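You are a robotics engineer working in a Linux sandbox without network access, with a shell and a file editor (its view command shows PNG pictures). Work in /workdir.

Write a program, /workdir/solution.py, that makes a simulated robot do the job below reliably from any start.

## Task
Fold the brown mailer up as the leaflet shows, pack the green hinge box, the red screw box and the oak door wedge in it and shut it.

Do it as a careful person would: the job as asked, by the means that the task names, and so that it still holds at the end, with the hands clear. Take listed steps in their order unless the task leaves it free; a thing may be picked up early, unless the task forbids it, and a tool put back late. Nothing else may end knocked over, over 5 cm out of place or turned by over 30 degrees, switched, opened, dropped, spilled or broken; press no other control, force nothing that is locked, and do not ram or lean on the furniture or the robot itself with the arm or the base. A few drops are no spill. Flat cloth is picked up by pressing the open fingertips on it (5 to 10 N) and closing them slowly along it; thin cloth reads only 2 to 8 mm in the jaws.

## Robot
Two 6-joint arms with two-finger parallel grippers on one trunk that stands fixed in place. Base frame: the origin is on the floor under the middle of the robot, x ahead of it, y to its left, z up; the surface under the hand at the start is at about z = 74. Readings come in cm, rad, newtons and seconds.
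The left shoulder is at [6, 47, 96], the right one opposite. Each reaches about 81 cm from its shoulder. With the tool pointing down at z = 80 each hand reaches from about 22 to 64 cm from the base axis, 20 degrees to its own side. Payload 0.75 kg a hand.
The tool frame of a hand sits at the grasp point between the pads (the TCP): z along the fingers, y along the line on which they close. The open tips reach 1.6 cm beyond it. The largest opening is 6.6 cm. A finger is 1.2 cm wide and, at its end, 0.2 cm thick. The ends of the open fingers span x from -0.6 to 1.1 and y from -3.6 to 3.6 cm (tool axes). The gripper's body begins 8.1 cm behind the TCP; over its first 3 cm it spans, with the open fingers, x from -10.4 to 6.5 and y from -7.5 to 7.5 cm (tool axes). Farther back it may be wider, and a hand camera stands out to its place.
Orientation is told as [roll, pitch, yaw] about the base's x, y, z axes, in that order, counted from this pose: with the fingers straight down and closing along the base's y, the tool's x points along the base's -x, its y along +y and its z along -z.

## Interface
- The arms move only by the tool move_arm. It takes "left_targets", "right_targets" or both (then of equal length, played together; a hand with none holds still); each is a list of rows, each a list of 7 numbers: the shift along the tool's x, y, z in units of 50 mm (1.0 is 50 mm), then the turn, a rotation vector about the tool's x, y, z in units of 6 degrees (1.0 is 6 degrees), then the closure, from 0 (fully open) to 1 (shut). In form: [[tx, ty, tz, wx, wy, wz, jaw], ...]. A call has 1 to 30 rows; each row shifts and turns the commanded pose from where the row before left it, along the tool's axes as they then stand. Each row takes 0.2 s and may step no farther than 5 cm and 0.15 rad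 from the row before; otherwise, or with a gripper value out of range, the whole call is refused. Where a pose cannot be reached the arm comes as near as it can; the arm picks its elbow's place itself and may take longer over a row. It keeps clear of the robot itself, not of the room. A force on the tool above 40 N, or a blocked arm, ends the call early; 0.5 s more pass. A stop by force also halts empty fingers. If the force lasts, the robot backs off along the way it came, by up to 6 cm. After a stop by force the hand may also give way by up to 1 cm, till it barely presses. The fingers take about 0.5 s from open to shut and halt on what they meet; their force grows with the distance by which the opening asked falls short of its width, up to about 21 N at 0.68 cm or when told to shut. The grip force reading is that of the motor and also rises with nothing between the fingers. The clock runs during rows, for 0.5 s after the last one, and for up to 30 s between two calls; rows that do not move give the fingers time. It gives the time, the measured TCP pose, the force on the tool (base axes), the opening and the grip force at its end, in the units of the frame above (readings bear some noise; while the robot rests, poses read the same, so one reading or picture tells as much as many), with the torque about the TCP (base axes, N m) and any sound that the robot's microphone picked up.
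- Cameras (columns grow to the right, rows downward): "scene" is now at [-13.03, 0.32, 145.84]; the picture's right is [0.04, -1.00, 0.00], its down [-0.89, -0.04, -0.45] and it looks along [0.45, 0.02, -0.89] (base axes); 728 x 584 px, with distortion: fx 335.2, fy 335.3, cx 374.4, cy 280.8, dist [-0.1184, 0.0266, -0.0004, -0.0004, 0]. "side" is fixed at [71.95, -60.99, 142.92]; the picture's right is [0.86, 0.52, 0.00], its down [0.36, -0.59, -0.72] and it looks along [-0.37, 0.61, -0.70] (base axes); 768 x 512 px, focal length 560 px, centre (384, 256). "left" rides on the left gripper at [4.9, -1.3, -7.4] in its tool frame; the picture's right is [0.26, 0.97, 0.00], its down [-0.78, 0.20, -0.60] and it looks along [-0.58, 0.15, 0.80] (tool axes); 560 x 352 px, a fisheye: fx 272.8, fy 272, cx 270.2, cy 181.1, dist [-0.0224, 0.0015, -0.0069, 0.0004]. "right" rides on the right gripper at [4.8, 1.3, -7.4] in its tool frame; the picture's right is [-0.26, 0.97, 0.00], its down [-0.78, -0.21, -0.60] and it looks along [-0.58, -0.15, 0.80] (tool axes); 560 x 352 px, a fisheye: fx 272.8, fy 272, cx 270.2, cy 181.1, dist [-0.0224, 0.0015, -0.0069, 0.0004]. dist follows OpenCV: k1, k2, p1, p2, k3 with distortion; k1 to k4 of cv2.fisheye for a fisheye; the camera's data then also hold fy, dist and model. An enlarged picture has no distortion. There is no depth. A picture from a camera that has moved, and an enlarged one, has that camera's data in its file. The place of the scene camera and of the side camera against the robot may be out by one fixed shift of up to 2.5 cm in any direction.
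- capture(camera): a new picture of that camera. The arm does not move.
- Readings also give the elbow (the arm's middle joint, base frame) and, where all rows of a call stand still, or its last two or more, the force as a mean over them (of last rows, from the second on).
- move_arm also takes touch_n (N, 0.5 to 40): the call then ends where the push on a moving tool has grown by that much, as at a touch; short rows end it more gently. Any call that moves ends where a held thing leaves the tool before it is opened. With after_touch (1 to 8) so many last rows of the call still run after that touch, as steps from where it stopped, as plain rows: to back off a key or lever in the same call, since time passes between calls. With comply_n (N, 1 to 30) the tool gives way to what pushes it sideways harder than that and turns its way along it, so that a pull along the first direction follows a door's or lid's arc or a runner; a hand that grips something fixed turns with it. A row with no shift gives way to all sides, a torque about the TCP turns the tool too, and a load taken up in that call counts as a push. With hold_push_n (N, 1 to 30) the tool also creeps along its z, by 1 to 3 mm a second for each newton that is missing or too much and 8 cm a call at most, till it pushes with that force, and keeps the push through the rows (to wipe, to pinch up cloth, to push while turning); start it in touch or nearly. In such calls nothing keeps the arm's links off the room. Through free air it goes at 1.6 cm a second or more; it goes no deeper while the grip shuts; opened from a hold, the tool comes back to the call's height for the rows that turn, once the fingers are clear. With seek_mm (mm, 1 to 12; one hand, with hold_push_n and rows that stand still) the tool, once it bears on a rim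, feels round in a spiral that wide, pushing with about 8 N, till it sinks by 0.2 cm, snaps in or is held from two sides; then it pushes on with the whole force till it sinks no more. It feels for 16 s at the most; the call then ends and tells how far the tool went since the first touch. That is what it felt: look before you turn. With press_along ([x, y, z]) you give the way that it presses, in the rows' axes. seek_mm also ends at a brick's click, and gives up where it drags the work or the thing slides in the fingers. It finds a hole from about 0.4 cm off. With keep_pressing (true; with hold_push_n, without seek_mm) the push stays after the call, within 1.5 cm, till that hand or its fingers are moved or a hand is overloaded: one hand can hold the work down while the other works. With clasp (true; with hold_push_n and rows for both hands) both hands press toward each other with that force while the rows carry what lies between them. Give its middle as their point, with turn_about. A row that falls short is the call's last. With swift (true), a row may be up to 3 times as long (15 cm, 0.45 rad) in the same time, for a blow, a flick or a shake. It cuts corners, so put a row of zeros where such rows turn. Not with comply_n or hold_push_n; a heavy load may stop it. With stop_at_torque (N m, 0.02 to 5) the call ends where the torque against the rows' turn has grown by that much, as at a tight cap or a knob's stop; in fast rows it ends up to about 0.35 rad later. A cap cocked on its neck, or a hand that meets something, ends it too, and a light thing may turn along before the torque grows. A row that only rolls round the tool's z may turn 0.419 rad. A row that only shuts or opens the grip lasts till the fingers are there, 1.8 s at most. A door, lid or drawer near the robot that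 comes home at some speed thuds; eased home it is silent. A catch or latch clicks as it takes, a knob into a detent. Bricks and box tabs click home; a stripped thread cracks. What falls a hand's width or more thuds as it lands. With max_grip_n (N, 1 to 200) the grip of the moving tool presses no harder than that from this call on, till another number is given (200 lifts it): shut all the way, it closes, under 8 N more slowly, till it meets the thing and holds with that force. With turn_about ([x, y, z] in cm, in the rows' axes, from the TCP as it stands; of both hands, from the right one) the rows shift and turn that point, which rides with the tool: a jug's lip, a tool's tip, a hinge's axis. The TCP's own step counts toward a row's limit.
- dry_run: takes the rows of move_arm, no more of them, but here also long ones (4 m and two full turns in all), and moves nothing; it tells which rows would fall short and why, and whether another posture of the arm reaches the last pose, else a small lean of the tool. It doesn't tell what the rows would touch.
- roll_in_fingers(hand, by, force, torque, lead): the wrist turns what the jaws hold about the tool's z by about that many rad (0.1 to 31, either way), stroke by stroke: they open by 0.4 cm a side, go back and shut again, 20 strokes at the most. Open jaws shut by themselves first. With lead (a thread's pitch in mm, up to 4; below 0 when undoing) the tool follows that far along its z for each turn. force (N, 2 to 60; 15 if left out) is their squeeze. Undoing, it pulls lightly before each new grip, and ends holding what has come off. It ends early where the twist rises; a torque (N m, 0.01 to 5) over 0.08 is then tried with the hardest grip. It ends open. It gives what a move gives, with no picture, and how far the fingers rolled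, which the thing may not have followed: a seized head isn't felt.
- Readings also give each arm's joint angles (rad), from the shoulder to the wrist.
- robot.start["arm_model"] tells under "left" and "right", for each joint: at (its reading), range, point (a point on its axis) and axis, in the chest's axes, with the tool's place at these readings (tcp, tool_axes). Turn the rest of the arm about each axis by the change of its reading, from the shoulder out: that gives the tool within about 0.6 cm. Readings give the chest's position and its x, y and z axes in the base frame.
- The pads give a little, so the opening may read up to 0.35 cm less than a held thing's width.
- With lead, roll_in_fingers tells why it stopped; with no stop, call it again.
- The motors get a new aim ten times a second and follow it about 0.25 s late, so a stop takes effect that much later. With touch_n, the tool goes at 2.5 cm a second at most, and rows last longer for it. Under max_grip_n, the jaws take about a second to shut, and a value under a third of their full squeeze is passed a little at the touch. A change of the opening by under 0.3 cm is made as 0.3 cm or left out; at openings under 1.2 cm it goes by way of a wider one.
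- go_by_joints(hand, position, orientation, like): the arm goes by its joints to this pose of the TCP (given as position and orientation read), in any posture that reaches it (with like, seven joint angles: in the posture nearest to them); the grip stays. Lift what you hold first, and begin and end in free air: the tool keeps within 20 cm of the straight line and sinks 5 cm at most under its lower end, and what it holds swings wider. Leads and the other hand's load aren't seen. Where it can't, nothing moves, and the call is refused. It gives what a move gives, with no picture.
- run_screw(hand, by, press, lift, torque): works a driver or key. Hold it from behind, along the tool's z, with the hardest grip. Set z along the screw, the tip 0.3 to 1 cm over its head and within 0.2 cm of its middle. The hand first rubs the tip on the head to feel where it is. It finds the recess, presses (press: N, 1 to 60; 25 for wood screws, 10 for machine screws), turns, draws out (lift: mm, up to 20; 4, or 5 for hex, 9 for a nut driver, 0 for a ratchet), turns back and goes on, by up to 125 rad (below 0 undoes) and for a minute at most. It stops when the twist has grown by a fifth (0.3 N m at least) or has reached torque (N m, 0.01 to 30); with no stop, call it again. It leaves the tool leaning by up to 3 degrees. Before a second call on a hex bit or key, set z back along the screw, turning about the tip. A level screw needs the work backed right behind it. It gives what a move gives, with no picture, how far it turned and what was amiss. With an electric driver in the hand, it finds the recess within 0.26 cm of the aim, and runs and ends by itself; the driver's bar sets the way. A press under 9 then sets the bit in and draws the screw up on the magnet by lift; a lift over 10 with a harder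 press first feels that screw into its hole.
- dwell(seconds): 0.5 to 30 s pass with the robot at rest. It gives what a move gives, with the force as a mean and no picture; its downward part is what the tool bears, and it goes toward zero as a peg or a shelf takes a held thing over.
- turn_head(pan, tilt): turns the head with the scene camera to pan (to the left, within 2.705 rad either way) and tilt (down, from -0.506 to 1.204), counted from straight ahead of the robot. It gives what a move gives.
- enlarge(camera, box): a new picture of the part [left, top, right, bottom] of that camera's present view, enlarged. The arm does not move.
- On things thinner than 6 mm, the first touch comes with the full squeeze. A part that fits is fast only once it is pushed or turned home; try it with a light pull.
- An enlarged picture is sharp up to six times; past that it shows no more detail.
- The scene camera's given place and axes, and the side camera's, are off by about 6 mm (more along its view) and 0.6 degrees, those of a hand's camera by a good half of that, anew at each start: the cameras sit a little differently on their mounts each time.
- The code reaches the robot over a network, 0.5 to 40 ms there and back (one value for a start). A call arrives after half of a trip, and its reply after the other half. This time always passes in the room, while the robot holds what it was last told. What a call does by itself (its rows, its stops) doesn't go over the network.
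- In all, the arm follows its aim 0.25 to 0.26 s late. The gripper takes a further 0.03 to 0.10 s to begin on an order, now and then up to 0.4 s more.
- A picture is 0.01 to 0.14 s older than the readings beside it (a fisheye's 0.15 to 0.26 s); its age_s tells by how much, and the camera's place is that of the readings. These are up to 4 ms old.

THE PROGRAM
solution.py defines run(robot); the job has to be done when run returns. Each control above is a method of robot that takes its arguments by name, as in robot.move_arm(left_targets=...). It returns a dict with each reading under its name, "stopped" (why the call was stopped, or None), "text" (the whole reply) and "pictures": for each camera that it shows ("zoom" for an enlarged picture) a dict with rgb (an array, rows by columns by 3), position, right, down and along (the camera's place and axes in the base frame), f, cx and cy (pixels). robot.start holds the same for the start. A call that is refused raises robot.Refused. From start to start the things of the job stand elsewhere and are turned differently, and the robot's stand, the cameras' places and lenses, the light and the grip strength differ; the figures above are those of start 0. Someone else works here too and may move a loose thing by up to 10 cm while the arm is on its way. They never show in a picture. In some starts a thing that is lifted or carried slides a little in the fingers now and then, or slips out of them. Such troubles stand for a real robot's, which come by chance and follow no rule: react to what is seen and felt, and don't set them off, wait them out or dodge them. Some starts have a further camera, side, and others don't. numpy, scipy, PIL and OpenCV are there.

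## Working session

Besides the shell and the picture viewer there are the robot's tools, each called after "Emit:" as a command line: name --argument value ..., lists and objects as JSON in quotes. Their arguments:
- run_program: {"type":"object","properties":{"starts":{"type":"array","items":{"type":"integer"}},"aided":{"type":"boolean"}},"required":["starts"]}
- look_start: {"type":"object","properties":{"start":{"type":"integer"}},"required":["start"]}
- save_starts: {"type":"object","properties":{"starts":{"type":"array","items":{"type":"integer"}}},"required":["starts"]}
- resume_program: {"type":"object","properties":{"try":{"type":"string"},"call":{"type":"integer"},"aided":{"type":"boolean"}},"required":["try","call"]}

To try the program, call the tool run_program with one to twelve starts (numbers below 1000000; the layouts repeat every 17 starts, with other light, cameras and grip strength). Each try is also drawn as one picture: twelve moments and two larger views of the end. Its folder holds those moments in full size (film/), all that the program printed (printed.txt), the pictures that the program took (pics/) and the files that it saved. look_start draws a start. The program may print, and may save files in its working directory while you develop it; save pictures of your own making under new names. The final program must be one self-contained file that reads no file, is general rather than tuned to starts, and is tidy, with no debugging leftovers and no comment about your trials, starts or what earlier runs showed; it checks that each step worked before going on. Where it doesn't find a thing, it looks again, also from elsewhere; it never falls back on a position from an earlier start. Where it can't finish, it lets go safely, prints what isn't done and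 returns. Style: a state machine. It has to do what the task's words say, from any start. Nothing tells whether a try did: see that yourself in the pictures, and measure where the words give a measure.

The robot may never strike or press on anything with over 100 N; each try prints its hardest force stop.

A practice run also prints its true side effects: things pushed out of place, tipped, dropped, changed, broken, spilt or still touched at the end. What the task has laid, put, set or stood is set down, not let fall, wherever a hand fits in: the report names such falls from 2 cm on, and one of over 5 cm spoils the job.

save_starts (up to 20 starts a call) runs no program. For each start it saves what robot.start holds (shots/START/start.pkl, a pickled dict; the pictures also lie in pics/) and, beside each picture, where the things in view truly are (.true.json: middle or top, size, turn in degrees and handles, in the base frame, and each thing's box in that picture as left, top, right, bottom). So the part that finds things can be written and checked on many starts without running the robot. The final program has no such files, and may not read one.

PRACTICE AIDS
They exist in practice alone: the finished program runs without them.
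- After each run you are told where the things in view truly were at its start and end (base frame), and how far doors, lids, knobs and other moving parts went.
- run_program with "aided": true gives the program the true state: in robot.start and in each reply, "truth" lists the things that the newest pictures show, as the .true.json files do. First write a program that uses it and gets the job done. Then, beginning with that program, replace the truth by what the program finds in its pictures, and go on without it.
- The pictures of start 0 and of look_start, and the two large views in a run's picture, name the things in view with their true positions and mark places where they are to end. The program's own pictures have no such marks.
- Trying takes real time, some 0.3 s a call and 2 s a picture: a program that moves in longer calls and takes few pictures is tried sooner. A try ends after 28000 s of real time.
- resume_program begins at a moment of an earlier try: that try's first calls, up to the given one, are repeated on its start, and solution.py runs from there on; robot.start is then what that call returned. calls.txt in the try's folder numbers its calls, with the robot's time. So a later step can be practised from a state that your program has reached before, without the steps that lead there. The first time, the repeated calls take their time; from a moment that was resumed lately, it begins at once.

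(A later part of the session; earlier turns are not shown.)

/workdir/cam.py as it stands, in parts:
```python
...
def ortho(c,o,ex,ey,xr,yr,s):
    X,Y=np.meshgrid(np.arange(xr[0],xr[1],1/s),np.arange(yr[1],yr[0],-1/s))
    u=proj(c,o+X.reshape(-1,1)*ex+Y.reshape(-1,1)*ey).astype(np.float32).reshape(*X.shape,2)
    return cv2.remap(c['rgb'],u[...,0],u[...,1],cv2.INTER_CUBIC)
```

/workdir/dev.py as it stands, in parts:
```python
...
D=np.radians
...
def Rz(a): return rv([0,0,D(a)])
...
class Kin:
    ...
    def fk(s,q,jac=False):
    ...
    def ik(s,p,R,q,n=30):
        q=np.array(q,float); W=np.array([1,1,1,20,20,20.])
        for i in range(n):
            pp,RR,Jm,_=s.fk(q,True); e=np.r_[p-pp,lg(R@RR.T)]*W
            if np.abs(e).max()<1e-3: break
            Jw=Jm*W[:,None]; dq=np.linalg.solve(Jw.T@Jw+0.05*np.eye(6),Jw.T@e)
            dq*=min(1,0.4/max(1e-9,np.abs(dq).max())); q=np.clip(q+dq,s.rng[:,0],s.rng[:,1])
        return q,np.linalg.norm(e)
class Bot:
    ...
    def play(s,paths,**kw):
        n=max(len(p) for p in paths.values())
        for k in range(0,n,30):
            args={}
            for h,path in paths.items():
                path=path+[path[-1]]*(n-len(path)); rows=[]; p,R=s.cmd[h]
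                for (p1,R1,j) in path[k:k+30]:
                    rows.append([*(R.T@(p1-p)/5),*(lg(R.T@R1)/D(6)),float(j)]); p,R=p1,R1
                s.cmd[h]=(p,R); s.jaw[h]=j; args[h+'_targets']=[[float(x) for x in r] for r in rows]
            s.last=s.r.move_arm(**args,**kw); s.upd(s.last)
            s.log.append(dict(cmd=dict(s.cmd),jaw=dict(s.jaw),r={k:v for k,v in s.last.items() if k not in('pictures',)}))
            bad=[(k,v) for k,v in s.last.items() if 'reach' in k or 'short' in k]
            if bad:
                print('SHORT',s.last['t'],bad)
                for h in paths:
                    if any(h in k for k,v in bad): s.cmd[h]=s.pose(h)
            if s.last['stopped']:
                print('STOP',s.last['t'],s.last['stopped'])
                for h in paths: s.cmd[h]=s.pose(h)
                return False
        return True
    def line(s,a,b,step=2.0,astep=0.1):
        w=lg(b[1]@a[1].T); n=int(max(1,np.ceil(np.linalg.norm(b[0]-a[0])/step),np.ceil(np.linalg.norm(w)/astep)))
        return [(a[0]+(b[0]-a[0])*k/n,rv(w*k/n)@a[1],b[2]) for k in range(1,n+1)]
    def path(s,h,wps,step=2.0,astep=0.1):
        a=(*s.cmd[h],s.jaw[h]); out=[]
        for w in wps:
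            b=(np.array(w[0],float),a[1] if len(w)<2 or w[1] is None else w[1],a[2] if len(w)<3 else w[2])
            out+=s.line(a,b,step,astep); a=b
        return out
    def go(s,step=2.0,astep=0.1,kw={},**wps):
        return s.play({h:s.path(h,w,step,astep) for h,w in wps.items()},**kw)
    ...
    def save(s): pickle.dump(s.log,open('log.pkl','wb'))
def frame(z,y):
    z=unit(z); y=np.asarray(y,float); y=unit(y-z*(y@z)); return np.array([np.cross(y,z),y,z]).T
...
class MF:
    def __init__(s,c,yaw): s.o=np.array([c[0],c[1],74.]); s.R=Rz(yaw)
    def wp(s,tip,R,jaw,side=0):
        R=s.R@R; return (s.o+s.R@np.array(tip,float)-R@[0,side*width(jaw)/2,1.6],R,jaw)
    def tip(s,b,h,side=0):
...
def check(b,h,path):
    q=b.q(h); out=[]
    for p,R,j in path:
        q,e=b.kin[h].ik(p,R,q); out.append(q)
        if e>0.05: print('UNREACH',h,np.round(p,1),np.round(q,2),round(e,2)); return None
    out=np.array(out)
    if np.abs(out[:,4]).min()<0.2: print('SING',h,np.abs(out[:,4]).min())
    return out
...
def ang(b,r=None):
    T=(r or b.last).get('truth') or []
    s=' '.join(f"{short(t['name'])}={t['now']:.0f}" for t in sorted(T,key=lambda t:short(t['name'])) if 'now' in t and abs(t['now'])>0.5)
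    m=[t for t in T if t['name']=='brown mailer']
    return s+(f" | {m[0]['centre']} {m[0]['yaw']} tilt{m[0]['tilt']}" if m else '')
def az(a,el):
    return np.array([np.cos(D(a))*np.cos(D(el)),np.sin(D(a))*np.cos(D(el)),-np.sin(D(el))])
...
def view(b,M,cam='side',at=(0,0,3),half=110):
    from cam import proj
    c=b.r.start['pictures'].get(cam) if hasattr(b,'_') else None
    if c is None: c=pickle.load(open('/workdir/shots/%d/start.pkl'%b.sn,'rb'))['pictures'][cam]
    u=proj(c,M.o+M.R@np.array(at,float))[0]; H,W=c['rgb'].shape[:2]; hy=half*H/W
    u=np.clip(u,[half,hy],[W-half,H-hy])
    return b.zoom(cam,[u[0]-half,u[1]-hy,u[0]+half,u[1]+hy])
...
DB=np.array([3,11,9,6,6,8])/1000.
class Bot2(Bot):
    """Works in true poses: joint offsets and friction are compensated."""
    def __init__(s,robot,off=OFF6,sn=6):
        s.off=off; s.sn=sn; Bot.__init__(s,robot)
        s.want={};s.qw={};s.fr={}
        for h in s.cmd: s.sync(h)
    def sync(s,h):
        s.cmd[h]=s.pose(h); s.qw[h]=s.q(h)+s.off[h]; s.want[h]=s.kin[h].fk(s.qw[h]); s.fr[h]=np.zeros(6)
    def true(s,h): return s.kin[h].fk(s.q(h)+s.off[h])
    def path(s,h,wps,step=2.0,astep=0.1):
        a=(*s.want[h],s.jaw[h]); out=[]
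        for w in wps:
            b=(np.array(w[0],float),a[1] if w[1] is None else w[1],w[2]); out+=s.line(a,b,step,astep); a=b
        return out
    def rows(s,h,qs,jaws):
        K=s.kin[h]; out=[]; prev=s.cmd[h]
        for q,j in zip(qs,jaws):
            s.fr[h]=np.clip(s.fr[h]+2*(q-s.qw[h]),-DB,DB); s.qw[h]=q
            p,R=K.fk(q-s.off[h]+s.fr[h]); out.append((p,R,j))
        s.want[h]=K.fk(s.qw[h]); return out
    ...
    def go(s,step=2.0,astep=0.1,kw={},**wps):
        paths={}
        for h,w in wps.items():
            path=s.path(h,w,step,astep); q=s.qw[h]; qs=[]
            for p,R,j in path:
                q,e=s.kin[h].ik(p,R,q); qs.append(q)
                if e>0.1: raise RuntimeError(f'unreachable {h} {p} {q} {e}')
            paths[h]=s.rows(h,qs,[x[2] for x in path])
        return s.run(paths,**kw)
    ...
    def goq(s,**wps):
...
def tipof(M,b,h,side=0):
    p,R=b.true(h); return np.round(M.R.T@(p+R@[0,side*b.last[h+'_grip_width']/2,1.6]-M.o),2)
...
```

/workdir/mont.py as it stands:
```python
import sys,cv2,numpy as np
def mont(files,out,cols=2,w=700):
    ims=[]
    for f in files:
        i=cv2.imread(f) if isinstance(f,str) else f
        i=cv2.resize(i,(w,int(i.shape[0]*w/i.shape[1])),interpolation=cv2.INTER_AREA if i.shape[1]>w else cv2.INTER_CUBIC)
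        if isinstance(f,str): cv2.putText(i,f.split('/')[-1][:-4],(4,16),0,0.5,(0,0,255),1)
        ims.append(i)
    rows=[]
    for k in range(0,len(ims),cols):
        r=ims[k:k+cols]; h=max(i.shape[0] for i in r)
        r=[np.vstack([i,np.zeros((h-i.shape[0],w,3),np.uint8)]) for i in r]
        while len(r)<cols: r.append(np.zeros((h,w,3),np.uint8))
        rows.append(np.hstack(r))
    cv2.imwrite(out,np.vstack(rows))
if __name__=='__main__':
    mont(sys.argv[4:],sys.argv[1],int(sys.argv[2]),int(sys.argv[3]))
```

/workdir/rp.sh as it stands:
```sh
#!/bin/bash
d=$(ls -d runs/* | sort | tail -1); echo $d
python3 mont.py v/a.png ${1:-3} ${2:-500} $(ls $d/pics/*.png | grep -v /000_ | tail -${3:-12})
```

```bash
cd /workdir; cat > an5.py <<'E'
from dev import *
s=pickle.load(open('shots/6/start.pkl','rb'))
for h,runs in (('left',('009',)),('right',('008',))):
    K=Kin(s['arm_model'][h])
    for run in runs:
        L=pickle.load(open(f'runs/{run}_start6/log.pkl','rb'))
        for e in L[:14 if h=='left' else 8]:
            r=e['r']; q=np.array(r[h+'_joint angles'])[J]; p,R,Jm,_=K.fk(q,True)
            qc,_=K.ik(*e['cmd'][h],q,200)
            W=np.r_[np.array(r[h+'_contact_force'])/100,r[h+'_torque']]
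            print(np.round((qc-q)*1000).astype(int),-Jm.T@W,np.array(r[h+'_torque']))
E
python3 an5.py
```

```text
[ -7 -10   9   4 -12 -15] [ 0.69 -0.5   0.95 -0.3   0.69 -0.02] [-0.03  0.06 -0.05]
[  3  10  -4   0 -14 -10] [ 0.09  0.42 -0.64  0.21 -0.4  -0.05] [-0.04  0.08 -0.03]
[  0  16  -6  -4 -13  -9] [ 0.22  2.23 -1.12  0.4  -1.21 -0.13] [ 0.15  0.21 -0.07]
[15  3 -4 -4 -8  5] [ 0.58  0.51 -0.68  0.41 -0.16  0.15] [ 0.02 -0.06 -0.17]
[26 10 -9 -7 -6 11] [ 1.62  1.57 -0.99  0.51 -0.31  0.1 ] [ 0.13  0.01 -0.19]
[40 16 -9  5 -4  7] [ 2.65  1.65 -1.38  0.72 -0.    0.17] [ 0.23 -0.04 -0.24]
[51 15 -5  6 -3  6] [ 3.57  2.91 -1.31  0.75 -0.18  0.16] [ 0.36  0.05 -0.34]
[ 43 -19   8  -3   2   9] [ 3.92 -1.32 -0.12  0.2   1.91  0.16] [ 0.11 -0.06 -0.19]
[ 45 -18  11  -3   2   4] [ 3.75 -1.2  -0.14  0.25  2.03  0.18] [ 0.33 -0.16 -0.09]
[ 44 -15  10   1   1   2] [ 3.51 -1.22 -0.14  0.24  1.9   0.13] [ 0.3  -0.11 -0.08]
[ 40 -12   9  -4  -1   3] [ 2.89 -0.59  0.26  0.07  1.41  0.1 ] [ 0.18 -0.07 -0.08]
[37 -9  9 -9 -1  7] [ 3.38 -0.33  0.96 -0.11  1.52  0.19] [ 0.02 -0.13 -0.14]
[ -1 -14   1  -1  -5   1] [-0.1  -1.7  -0.76  0.27  0.58  0.03] [ 0.03 -0.08  0.05]
[  2 -12  -7 -10  -6  14] [-0.2  -1.5  -1.04  0.41  0.24  0.06] [-0.08 -0.01 -0.09]
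[ 4 -3 14 12 -9 -2] [0.14 1.03 0.74 0.08 0.11 0.06] [-0.05  0.04  0.06]
[ 3  8  9 13 -7 -7] [0.19 0.47 0.49 0.09 0.11 0.01] [-0.12  0.02  0.01]
[  4  13   9  11 -11 -10] [-0.03  4.07  0.98 -0.06 -0.58 -0.04] [-0.09  0.04 -0.04]
[  4  18   9  12 -12  -9] [ 0.43  4.55  0.55  0.12 -1.04 -0.01] [-0.2   0.08 -0.01]
[  4  25   8  12 -17 -10] [ 0.24  7.26  1.09  0.   -1.47 -0.06] [-0.22  0.09 -0.06]
[  4  31   7  11 -20  -9] [-0.04  8.02  0.43 -0.09 -2.07 -0.06] [-0.17  0.09 -0.06]
[  4  36   8  12 -23  -8] [-0.16  8.97  0.94 -0.02 -2.    0.03] [-0.2   0.06  0.03]
[  4  36   8  11 -23  -8] [ 0.14  8.89  0.58 -0.02 -2.21 -0.04] [-0.17  0.1  -0.03]
```

```bash
cd /workdir; python3 - <<'E'
s=open('dev.py').read()
s=s.replace("""    def rows(s,h,qs,jaws):
        K=s.kin[h]; out=[]; prev=s.cmd[h]
        for q,j in zip(qs,jaws):
            s.fr[h]=np.clip(s.fr[h]+2*(q-s.qw[h]),-DB,DB); s.qw[h]=q
            p,R=K.fk(q-s.off[h]+s.fr[h]); out.append((p,R,j))""","""    def rows(s,h,qs,jaws,Fs=None):
        K=s.kin[h]; out=[]; prev=s.cmd[h]
        for i,(q,j) in enumerate(zip(qs,jaws)):
            s.fr[h]=np.clip(s.fr[h]+2*(q-s.qw[h]),-DB,DB); s.qw[h]=q
            s.F[h]=np.zeros(3) if Fs is None else Fs[i]
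            dq=K.fk(q,True)[2][:3].T@s.F[h]/100/KQ
            p,R=K.fk(q-s.off[h]+s.fr[h]+dq); out.append((p,R,j))""")
s=s.replace("""        a=(*s.want[h],s.jaw[h]); out=[]
        for w in wps:
            b=(np.array(w[0],float),a[1] if w[1] is None else w[1],w[2]); out+=s.line(a,b,step,astep); a=b
        return out
    def rows""","""        a=(*s.want[h],s.jaw[h]); out=[]; Fa=s.F[h]
        for w in wps:
            b=(np.array(w[0],float),a[1] if w[1] is None else w[1],w[2]); l=s.line(a,b,step,astep); a=b
            Fb=w[3] if len(w)>3 else np.zeros(3)
            out+=[(*x,Fa+(Fb-Fa)*(k+1)/len(l)) for k,x in enumerate(l)]; Fa=Fb
        return out
    def rows""")
s=s.replace("for p,R,j in path:\n                q,e=s.kin[h].ik(p,R,q); qs.append(q)","for p,R,j,F in path:\n                q,e=s.kin[h].ik(p,R,q); qs.append(q)")
s=s.replace("paths[h]=s.rows(h,qs,[x[2] for x in path])","paths[h]=s.rows(h,qs,[x[2] for x in path],[x[3] for x in path])")
s=s.replace("s.want={};s.qw={};s.fr={}","s.want={};s.qw={};s.fr={};s.F={}").replace("s.fr[h]=np.zeros(6)\n","s.fr[h]=np.zeros(6); s.F[h]=np.zeros(3)\n")
s=s.replace("class Bot2","KQ=np.array([75,220,150,25,100,15.])\nclass Bot2")
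s=s.replace("def wp(s,tip,R,jaw,side=0):","def wp(s,tip,R,jaw,side=0,F=(0,0,0)):").replace("1.6],R,jaw)","1.6],R,jaw,s.R@np.array(F,float))")
open('dev.py','w').write(s)
E
cat > solution.py <<'E'
import sys; sys.path.insert(0,'/workdir')
from dev import *
def run(robot):
    b=Bot2(robot); M=MF([32.4,-5.9],-98)
    RR=frame(az(170,70),az(80,0))
    def RL(p):
        R=frame(az(0,p),az(0,p-90))
        return R@Rz(180) if R[1,0]>0 else R
    side=-1 if RL(40)[2,1]>0 else 1
    R=RL(70)
    b.goq(left=M.wp((-26,0,8),R,0,side),right=M.wp((3,0,8),RR,1))
    def rep(s=''): print(s,tipof(M,b,'left',side),b.last['left_contact_force'],ang(b).split('|')[0])
    b.go(right=[M.wp((3,0,1.5),RR,1)],left=[M.wp((-23.5,0,1.2),R,0,side)],step=1.5)
    b.go(right=[M.wp((3,0,0.5),RR,1,F=(0,0,-12))],left=[M.wp((-23.5,0,-0.6),R,0,side)],step=0.4); rep()
    z0=tipof(M,b,'left',side)[2]
    b.go(left=[M.wp((-22.4,0,z0),R,0,side,F=(3,0,-2)),M.wp((-22.4,0,z0),R,0,side,F=(6,0,-2))],step=0.4); rep()
    for a in (20,40,60,80):
        r=6.2
        b.go(left=[M.wp((-16.2-r*np.cos(D(t)),0,z0+r*np.sin(D(t))),R,0,side,F=az(0,t)*6) for t in range(a-15,a+1,5)],step=0.7); rep(a)
    view(b,M,'scene',at=(-15,0,4),half=70)
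    b.go(left=[M.wp((-17.5,0,9),R,0,side),M.wp((-26,0,9),RL(50),1)],step=1); rep('off')
    view(b,M,'scene',at=(-15,0,4),half=70)
    b.last=b.r.dwell(seconds=5); rep('dw')
    b.save()
E
```

```text
(no output)
```

Emit:
run_program --starts '[6]' --aided true

```text
start 6: the program ran to its end; ended at 24 s after 12 calls; force stops 0; side effects: hp mailer is still touched; picture: runs/011_start6/film.png
truly, at the start (base frame, cm): brown mailer middle [32.4, -5.9, 74.1], turned -98.0 degrees; green hinge box middle [24.9, 40.8, 74.9], turned -17.0 degrees; brown mailer inside top [32.8, -5.9, 74.3], turned -98.0 degrees; red screw box middle [28.6, -34.8, 74.9], turned -167.0 degrees; oak door wedge middle [42.0, -30.8, 74.9], turned 155.0 degrees; brown mailer right back ear middle [39.4, -18.7, 74.1], turned to 0.0 degrees (shut 90.0, open 0.0); brown mailer right lid wing middle [48.3, -18.9, 74.1], turned to 0.0 degrees (shut 90.0, open 0.0); brown mailer right wall top middle [30.2, -22.0, 74.1], turned to 0.0 degrees (shut 90.0, open 0.0); brown mailer left outer wall middle [34.1, 6.7, 74.1], turned to -0.0 degrees (shut 90.0, open 0.0); brown mailer right inner wall middle [29.7, -25.4, 74.1], turned to 0.0 degrees (shut 90.0, open 0.0); brown mailer left wall top middle [34.6, 10.2, 74.1], turned to 0.0 degrees (shut 90.0, open 0.0); brown mailer right outer wall middle [30.7, -18.5, 74.1], turned to -0.0 degrees (shut 90.0, open 0.0); brown mailer left inner wall middle [35.0, 13.6, 74.1], turned to 0.0 degrees (shut 90.0, open 0.0); brown mailer left back ear middle [42.6, 4.6, 74.1], turned to 0.0 degrees (shut 90.0, open 0.0); brown mailer left front ear middle [25.4, 6.9, 74.1], turned to -0.0 degrees (shut 90.0, open 0.0);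 brown mailer back wall middle [41.1, -7.1, 74.1], turned to -0.0 degrees (shut 90.0, open 0.0)
truly, at the end (base frame, cm): brown mailer middle [32.4, -5.8, 74.1], turned -98.0 degrees; green hinge box middle [24.9, 40.8, 74.9], turned -17.0 degrees; brown mailer inside top [32.8, -5.9, 74.3], turned -98.0 degrees; red screw box middle [28.6, -34.8, 74.9], turned -167.0 degrees; oak door wedge middle [42.0, -30.8, 74.9], turned 155.0 degrees; brown mailer right outer wall middle [30.7, -18.5, 74.1], turned to 0.0 degrees (shut 90.0, open 0.0); brown mailer front wall middle [23.7, -4.7, 74.2], turned to 0.0 degrees (shut 90.0, open 0.0); brown mailer back wall middle [41.1, -7.0, 74.1], turned to 0.0 degrees (shut 90.0, open 0.0); brown mailer right front ear middle [22.2, -16.3, 74.2], turned to 0.0 degrees (shut 90.0, open 0.0); brown mailer left inner wall middle [35.0, 13.0, 76.1], turned to 33.5 degrees (shut 90.0, open 0.0); brown mailer right back ear middle [39.4, -18.6, 74.2], turned to 0.0 degrees (shut 90.0, open 0.0); brown mailer right wall top middle [30.2, -21.9, 74.2], turned to -0.0 degrees (shut 90.0, open 0.0); brown mailer left wall top middle [34.6, 10.2, 74.2], turned to 5.0 degrees (shut 90.0, open 0.0); brown mailer right inner wall middle [29.8, -25.3, 74.2], turned to -0.0 degrees (shut 90.0, open 0.0); brown mailer left outer wall middle [34.1, 6.8, 74.2], turned to 0.0 degrees (shut 90.0, open 0.0); brown mailer left front ear middle [25.4, 7.0, 74.2], turned to 0.0 degrees (shut 90.0, open 0.0)
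truly, parts that move: brown mailer right back ear turns from 90 (shut) to 0 (open) degrees: 0 at the start, 0 to 0 on the way, 0 at the end; brown mailer right lid wing turns from 90 (shut) to 0 (open) degrees: 0 at the start, 0 to 0 on the way, 0 at the end; brown mailer right wall top turns from 90 (shut) to 0 (open) degrees: 0 at the start, 0 to 0 on the way, -0 at the end; brown mailer left outer wall turns from 90 (shut) to 0 (open) degrees: -0 at the start, -0.1 to 1.7 on the way, 0 at the end; brown mailer right inner wall turns from 90 (shut) to 0 (open) degrees: 0 at the start, 0 to 0 on the way, -0 at the end; brown mailer left wall top turns from 90 (shut) to 0 (open) degrees: 0 at the start, 0 to 17.7 on the way, 5 at the end; brown mailer right outer wall turns from 90 (shut) to 0 (open) degrees: -0 at the start, -0 to -0 on the way, 0 at the end; brown mailer left inner wall turns from 90 (shut) to 0 (open) degrees: 0 at the start, 0 to 72.2 on the way, 33.5 at the end
goq left [0.64 0.32 1.94 0.45 0.76 0.19]
goq right [0.92 0.37 1.91 0.22 0.54 2.63]
 [-23.22   0.08  -0.29] [-5.9, 6.2, 9.4]  
 [-22.52   0.03  -0.29] [-0.9, 9.7, 2.8]  
20 [-22.32   0.06   1.53] [1.0, 7.6, -1.7] lI=6 lO=2 lT=6 
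40 [-21.45   0.     3.43] [1.8, 6.1, -1.3] lI=16 lT=18 
60 [-20.07   0.02   4.82] [-1.1, 8.6, 3.3] lI=35 lT=18 
80 [-17.68   0.05   5.84] [-3.6, 7.6, 12.9] lI=72 lT=6 
off [-25.54  -0.18   9.41] [0.4, -0.6, 1.5] lI=34 lT=5 
dw [-25.63  -0.14   9.42] [1.2, -0.4, 0.8] lI=34 lT=5
```

```bash
cd /workdir
cat > solution.py <<'E'
import sys; sys.path.insert(0,'/workdir')
from dev import *
def run(robot):
    b=Bot2(robot); M=MF([32.4,-5.9],-98)
    RR=frame(az(170,55),az(80,0))
    def RL(p):
        R=frame(az(0,p),az(0,p-90))
        return R@Rz(180) if R[1,0]>0 else R
    side=-1 if RL(40)[2,1]>0 else 1
    R=RL(70)
    b.goq(left=M.wp((-26,0,8),R,0,side),right=M.wp((5,0,8),RR,1))
    def rep(s=''): print(s,tipof(M,b,'left',side),b.last['left_contact_force'],ang(b).split('|')[0])
    b.go(right=[M.wp((5,0,1.5),RR,1)],left=[M.wp((-23.5,0,1.2),R,0,side)],step=1.5)
    b.go(right=[M.wp((5,0,0.6),RR,1,F=(0,0,-12))],left=[M.wp((-23.5,0,-0.6),R,0,side)],step=0.4)
    z0=tipof(M,b,'left',side)[2]
    b.go(left=[M.wp((-22.4,0,z0),R,0,side,F=(3,0,-2)),M.wp((-22.4,0,z0),R,0,side,F=(6,0,-2))],step=0.4)
    r=6.2
    b.go(left=[M.wp((-16.2-r*np.cos(D(t)),0,z0+r*np.sin(D(t))),R,0,side,F=az(0,t)*6) for t in range(5,71,5)],step=0.7); rep()
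    b.go(left=[M.wp((-18.5,0,8),R,0,side),M.wp((-25,0,7),RL(45),1),M.wp((-24,0,1),RL(45),1)],step=1.5); rep('off')
    R=RL(45)
    b.go(left=[M.wp((-20,0,1),R,1),M.wp((-17,0,3),R,1)],step=1); rep()
    def arc(a0,a1,r=4.5): return [M.wp((-9.58-r*np.cos(D(t)),0,r*np.sin(D(t))+0.2),R,1) for t in np.linspace(a0,a1,int(abs(a1-a0)/10)+1)]
    b.go(left=[M.wp((-14.5,0,3),R,1)],step=1); rep()
    a0=40
    for a in (70,90,110,130,150,165):
        b.go(left=arc(a0,a),step=1); rep(a)
        if a in(110,165): view(b,M,'scene',at=(-8,0,4),half=70)
        a0=max(25,a-75)
        b.go(left=arc(a,a0),step=1); rep('  back')
    view(b,M,'scene',at=(-8,0,4),half=70)
    b.save()
E
```

```text
(no output)
```

Emit:
run_program --starts '[6]' --aided true

```text
start 6: the program ran to its end; ended at 46 s after 23 calls; force stops 1, the hardest at 40 N; side effects: hp mailer left side is still touched; picture: runs/012_start6/film.png
truly, at the start (base frame, cm): brown mailer middle [32.4, -5.9, 74.1], turned -98.0 degrees; green hinge box middle [24.9, 40.8, 74.9], turned -17.0 degrees; brown mailer inside top [32.8, -5.9, 74.3], turned -98.0 degrees; red screw box middle [28.6, -34.8, 74.9], turned -167.0 degrees; oak door wedge middle [42.0, -30.8, 74.9], turned 155.0 degrees; brown mailer right back ear middle [39.4, -18.7, 74.1], turned to 0.0 degrees (shut 90.0, open 0.0); brown mailer right lid wing middle [48.3, -18.9, 74.1], turned to 0.0 degrees (shut 90.0, open 0.0); brown mailer right wall top middle [30.2, -22.0, 74.1], turned to 0.0 degrees (shut 90.0, open 0.0); brown mailer left outer wall middle [34.1, 6.7, 74.1], turned to -0.0 degrees (shut 90.0, open 0.0); brown mailer right inner wall middle [29.7, -25.4, 74.1], turned to 0.0 degrees (shut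 90.0, open 0.0); brown mailer left wall top middle [34.6, 10.2, 74.1], turned to 0.0 degrees (shut 90.0, open 0.0); brown mailer right outer wall middle [30.7, -18.5, 74.1], turned to -0.0 degrees (shut 90.0, open 0.0); brown mailer left inner wall middle [35.0, 13.6, 74.1], turned to 0.0 degrees (shut 90.0, open 0.0); brown mailer left back ear middle [42.6, 4.6, 74.1], turned to 0.0 degrees (shut 90.0, open 0.0); brown mailer left front ear middle [25.4, 6.9, 74.1], turned to -0.0 degrees (shut 90.0, open 0.0); brown mailer back wall middle [41.1, -7.1, 74.1], turned to -0.0 degrees (shut 90.0, open 0.0)
truly, at the end (base frame, cm): brown mailer middle [33.4, -6.7, 74.2], turned -101.0 degrees; green hinge box middle [24.9, 40.8, 74.9], turned -17.0 degrees; brown mailer inside top [33.8, -6.8, 74.3], turned -101.0 degrees; red screw box middle [28.6, -34.8, 74.9], turned -167.0 degrees; oak door wedge middle [42.0, -30.8, 74.9], turned 155.0 degrees; brown mailer left wall top middle [35.4, 3.4, 80.8], turned to 2.2 degrees (shut 90.0, open 0.0); brown mailer left outer wall middle [35.3, 3.0, 77.3], turned to 83.6 degrees (shut 90.0, open 0.0); brown mailer left inner wall middle [35.2, 2.4, 84.0], turned to 23.1 degrees (shut 90.0, open 0.0); brown mailer right outer wall middle [30.9, -19.2, 74.2], turned to 0.4 degrees (shut 90.0, open 0.0); brown mailer left front ear middle [27.2, 6.5, 74.2], turned to 0.2 degrees (shut 90.0, open 0.0); brown mailer front wall middle [24.8, -5.0, 74.2], turned to 0.0 degrees (shut 90.0, open 0.0); brown mailer right front ear middle [22.6, -16.6, 74.2], turned to 0.1 degrees (shut 90.0, open 0.0); brown mailer right wall top middle [30.3, -22.7, 74.2], turned to 0.0 degrees (shut 90.0, open 0.0); brown mailer back wall middle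 [42.1, -8.4, 74.1], turned to -0.0 degrees (shut 90.0, open 0.0); brown mailer right back ear middle [39.6, -19.9, 74.2], turned to 0.3 degrees (shut 90.0, open 0.0); brown mailer left back ear middle [44.2, 3.1, 74.2], turned to 0.3 degrees (shut 90.0, open 0.0)
truly, parts that move: brown mailer right back ear turns from 90 (shut) to 0 (open) degrees: 0 at the start, 0 to 0.3 on the way, 0.3 at the end; brown mailer right lid wing turns from 90 (shut) to 0 (open) degrees: 0 at the start, 0 to 0 on the way, 0 at the end; brown mailer right wall top turns from 90 (shut) to 0 (open) degrees: 0 at the start, 0 to 0.1 on the way, 0 at the end; brown mailer left outer wall turns from 90 (shut) to 0 (open) degrees: -0 at the start, -0 to 141.7 on the way, 83.6 at the end; brown mailer right inner wall turns from 90 (shut) to 0 (open) degrees: 0 at the start, 0 to 0 on the way, -0 at the end; brown mailer left wall top turns from 90 (shut) to 0 (open) degrees: 0 at the start, 0 to 13.9 on the way, 2.2 at the end; brown mailer right outer wall turns from 90 (shut) to 0 (open) degrees: -0 at the start, -0 to 0.8 on the way, 0.4 at the end; brown mailer left inner wall turns from 90 (shut) to 0 (open) degrees: 0 at the start, 0 to 55.3 on the way, 23.1 at the end
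goq left [0.64 0.32 1.94 0.45 0.76 0.19]
goq right [0.84 0.28 2.19 1.17 0.26 1.63]
 [-18.78   0.06   5.66] [-1.4, 6.0, 4.2] lI=55 lT=14 
off [-23.79   0.16   1.19] [-2.5, 1.5, 1.8] lI=23 
 [-17.28   0.2    2.97] [-0.7, 3.1, -3.8] lI=47 lO=11 lT=12 
 [-15.86   0.8    2.91] [-7.2, 18.0, 8.0] lI=36 lO=26 lT=9 
70 [-11.6    0.47   4.28] [1.0, 2.7, -1.0] lI=24 lO=68 lT=3 
  back [-13.51  -0.14   2.23] [1.0, 0.0, 2.1] lI=23 lO=47 lT=3 
90 [-9.79  0.21  4.63] [-3.9, 5.2, 1.3] lI=23 lO=90 lT=3 
  back [-13.49  -0.27   2.31] [1.0, -1.1, 2.1] lI=23 lO=47 lT=3 
110 [-8.25  0.21  4.43] [-3.4, 5.5, 2.5] lI=23 lO=108 lT=2 
  back [-13.05  -0.25   2.85] [1.2, -1.1, 0.8] lI=23 lO=53 lT=2 
130 [-6.86  0.34  3.68] [-1.9, 5.8, 3.0] lI=23 lO=127 lT=2 
  back [-11.94  -0.22   3.93] [1.4, -2.8, -1.3] lI=23 lO=64 lT=2 
150 [-5.99  0.18  2.76] [-8.2, 15.1, 12.4] lI=23 lO=142 lT=2 
  back [-10.59  -0.37   4.45] [3.7, -3.7, -3.0] lI=23 lO=81 lT=2 
STOP 43.3 stopped in row 10 (left hand): the force on the tool passed its limit at 40 N (the readings are from after the stop); the commanded pose is now the measured one
165 [-5.54  0.53  2.96] [-0.3, 4.0, 3.8] lI=23 lO=141 lT=2 rO=1 
  back [-9.7  -0.47  4.35] [4.0, -4.0, -2.7] lI=23 lO=84 lT=2
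```

```bash
cd /workdir; ./rp.sh 3 500
```

```text
runs/012_start6
```

View /workdir/v/a.png

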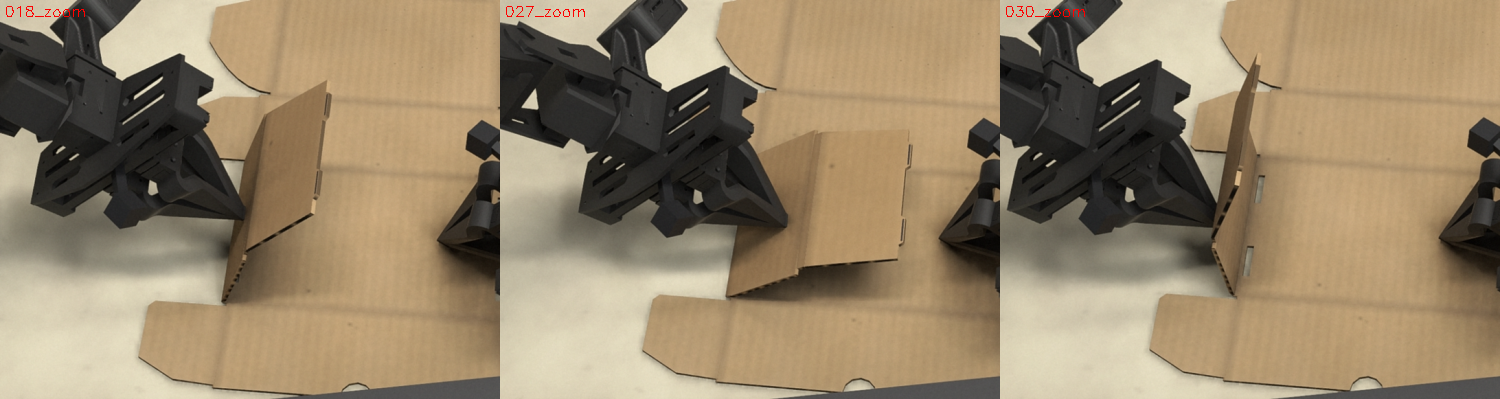

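```bash
cd /workdir; cat > solution.py <<'E'
import sys; sys.path.insert(0,'/workdir')
from dev import *
def run(robot):
    b=Bot2(robot); M=MF([33.4,-6.7],-101)
    R=M.R.T@b.want['left'][1]
    def rep(s=''): print(s,tipof(M,b,'left'),b.last['left_contact_force'],ang(b).split('|')[0])
    p,Rr=b.want['right']
    b.go(right=[(p,Rr,1,np.array([0,0,-10.]))])
    def arc(a0,a1,r=4.5): return [M.wp((-9.58-r*np.cos(D(t)),0,r*np.sin(D(t))+0.2),R,1) for t in np.linspace(a0,a1,int(abs(a1-a0)/20)+2)]
    def rel(a):
        b.go(left=arc(a,60)+[M.wp((-16,0,3),R,1)],step=1.5); rep('  free')
    b.go(left=[M.wp((-16,0,3),R,1)]); rep('free')
    for k in range(2):
        b.go(left=arc(60,140),step=1.5); rep('fold'); rel(140)
    b.go(left=arc(60,140),step=1.5); rep('fold')
    b.last=b.r.dwell(seconds=20); rep('held'); rel(140)
    b.last=b.r.dwell(seconds=20); rep('rest')
    b.go(left=arc(60,140)+[M.wp((-9.58+4.5*0.766,0,3.0),R,1,F=(6,0,-8))],step=1.5); rep('hard')
    rel(140)
    b.save()
E
```

```text
(no output)
```

Emit:
resume_program --try "012_start6" --call 23 --aided true

```text
start 6: the program ran to its end; ended at 107 s after 12 calls; force stops 1, the hardest at 40 N; side effects: hp mailer is still touched; picture: runs/013_start6/film.png
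truly, at the start (base frame, cm): brown mailer middle [32.4, -5.9, 74.1], turned -98.0 degrees; green hinge box middle [24.9, 40.8, 74.9], turned -17.0 degrees; brown mailer inside top [32.8, -5.9, 74.3], turned -98.0 degrees; red screw box middle [28.6, -34.8, 74.9], turned -167.0 degrees; oak door wedge middle [42.0, -30.8, 74.9], turned 155.0 degrees; brown mailer right back ear middle [39.4, -18.7, 74.1], turned to 0.0 degrees (shut 90.0, open 0.0); brown mailer right lid wing middle [48.3, -18.9, 74.1], turned to 0.0 degrees (shut 90.0, open 0.0); brown mailer right wall top middle [30.2, -22.0, 74.1], turned to 0.0 degrees (shut 90.0, open 0.0); brown mailer left outer wall middle [34.1, 6.7, 74.1], turned to -0.0 degrees (shut 90.0, open 0.0); brown mailer right inner wall middle [29.7, -25.4, 74.1], turned to 0.0 degrees (shut 90.0, open 0.0); brown mailer left wall top middle [34.6, 10.2, 74.1], turned to 0.0 degrees (shut 90.0, open 0.0); brown mailer right outer wall middle [30.7, -18.5, 74.1], turned to -0.0 degrees (shut 90.0, open 0.0); brown mailer left inner wall middle [35.0, 13.6, 74.1], turned to 0.0 degrees (shut 90.0, open 0.0); brown mailer left back ear middle [42.6, 4.6, 74.1], turned to 0.0 degrees (shut 90.0, open 0.0); brown mailer left front ear middle [25.4, 6.9, 74.1], turned to -0.0 degrees (shut 90.0, open 0.0); brown mailer back wall middle [41.1, -7.1, 74.1], turned to -0.0 degrees (shut 90.0, open 0.0)
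truly, at the end (base frame, cm): brown mailer middle [33.4, -6.8, 74.1], turned -101.0 degrees; green hinge box middle [24.9, 40.8, 74.9], turned -17.0 degrees; brown mailer inside top [33.7, -6.8, 74.3], turned -101.0 degrees; red screw box middle [28.6, -34.8, 74.9], turned -167.0 degrees; oak door wedge middle [42.0, -30.8, 74.9], turned 155.0 degrees; brown mailer left wall top middle [35.4, 3.9, 80.7], turned to 2.1 degrees (shut 90.0, open 0.0); brown mailer left outer wall middle [35.3, 3.2, 77.3], turned to 78.8 degrees (shut 90.0, open 0.0); brown mailer right outer wall middle [30.9, -19.3, 74.2], turned to 0.3 degrees (shut 90.0, open 0.0); brown mailer left inner wall middle [35.3, 3.2, 84.0], turned to 23.0 degrees (shut 90.0, open 0.0); brown mailer front wall middle [24.7, -5.1, 74.2], turned to 0.1 degrees (shut 90.0, open 0.0); brown mailer right front ear middle [22.6, -16.6, 74.2], turned to 0.0 degrees (shut 90.0, open 0.0); brown mailer right wall top middle [30.2, -22.7, 74.2], turned to 0.0 degrees (shut 90.0, open 0.0); brown mailer left front ear middle [27.1, 6.4, 74.2], turned to 0.1 degrees (shut 90.0, open 0.0); brown mailer back wall middle [42.0, -8.5, 74.1], turned to 0.0 degrees (shut 90.0, open 0.0); brown mailer right back ear middle [39.6, -20.0, 74.2], turned to 0.3 degrees (shut 90.0, open 0.0); brown mailer left back ear middle [44.1, 3.1, 74.2], turned to 0.2 degrees (shut 90.0, open 0.0)
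truly, parts that move: brown mailer right back ear turns from 90 (shut) to 0 (open) degrees: 0 at the start, 0 to 0.3 on the way, 0.3 at the end; brown mailer right lid wing turns from 90 (shut) to 0 (open) degrees: 0 at the start, 0 to 0 on the way, 0 at the end; brown mailer right wall top turns from 90 (shut) to 0 (open) degrees: 0 at the start, 0 to 0.1 on the way, 0 at the end; brown mailer left outer wall turns from 90 (shut) to 0 (open) degrees: -0 at the start, -0 to 141.7 on the way, 78.8 at the end; brown mailer right inner wall turns from 90 (shut) to 0 (open) degrees: 0 at the start, 0 to 0 on the way, -0 at the end; brown mailer left wall top turns from 90 (shut) to 0 (open) degrees: 0 at the start, 0 to 13.9 on the way, 2.1 at the end; brown mailer right outer wall turns from 90 (shut) to 0 (open) degrees: -0 at the start, -0 to 0.8 on the way, 0.3 at the end; brown mailer left inner wall turns from 90 (shut) to 0 (open) degrees: 0 at the start, 0 to 55.3 on the way, 23 at the end
free [-15.94  -0.12   3.39] [0.0, -1.7, 0.7] lI=23 lO=78 lT=2 
fold [-6.19  0.39  3.66] [-4.2, 3.8, 2.9] lI=23 lO=132 lT=2 
  free [-15.83   0.04   3.37] [4.5, -2.7, -4.0] lI=23 lO=78 lT=2 
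fold [-6.33  0.31  3.73] [-3.4, 4.4, 2.0] lI=23 lO=130 lT=2 
  free [-15.89  -0.04   3.26] [4.3, -2.8, -3.5] lI=23 lO=78 lT=2 
fold [-6.33  0.4   3.71] [-3.6, 5.0, 3.4] lI=23 lO=130 lT=2 
held [-6.16  0.5   3.69] [-1.0, 2.1, 1.8] lI=23 lO=132 lT=2 
  free [-15.87  -0.23   3.39] [3.9, -2.6, -3.2] lI=23 lO=78 lT=2 
rest [-15.89  -0.22   3.64] [0.9, -0.6, -1.9] lI=23 lO=78 lT=2 
hard [-5.96 -0.27  2.96] [-1.3, 5.4, 4.9] lI=23 lO=140 lT=2 
  free [-15.75  -0.08   3.33] [4.0, -2.9, -3.4] lI=23 lO=79 lT=2
```

```bash
cd /workdir
python3 - <<'E'
from dev import *; from cam import *; from mont import mont
ims=[]
for i in range(17):
    s=pickle.load(open(f'shots/{i}/start.pkl','rb')); 
    row=[]
    for cn in ('scene','side'):
        c=s['pictures'][cn]
        im=ortho(c,np.array([0,0,74.]),np.array([0,-1,0.]),np.array([1,0,0.]),(-55,65),(0,85),3)[...,::-1].copy()
        for x in (20,40,60,70): cv2.line(im,(0,(85-x)*3),(360,(85-x)*3),(255,0,0),1)
        cv2.line(im,(165,0),(165,255),(255,0,0),1)
        cv2.putText(im,str(i),(4,20),0,0.7,(0,0,255),2); row.append(im)
    ims.append(row)
mont([r[0] for r in ims]+[ims[k][1] for k in (0,13,15)],'v/a.png',4,360)
E
```

```text
(no output)
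```

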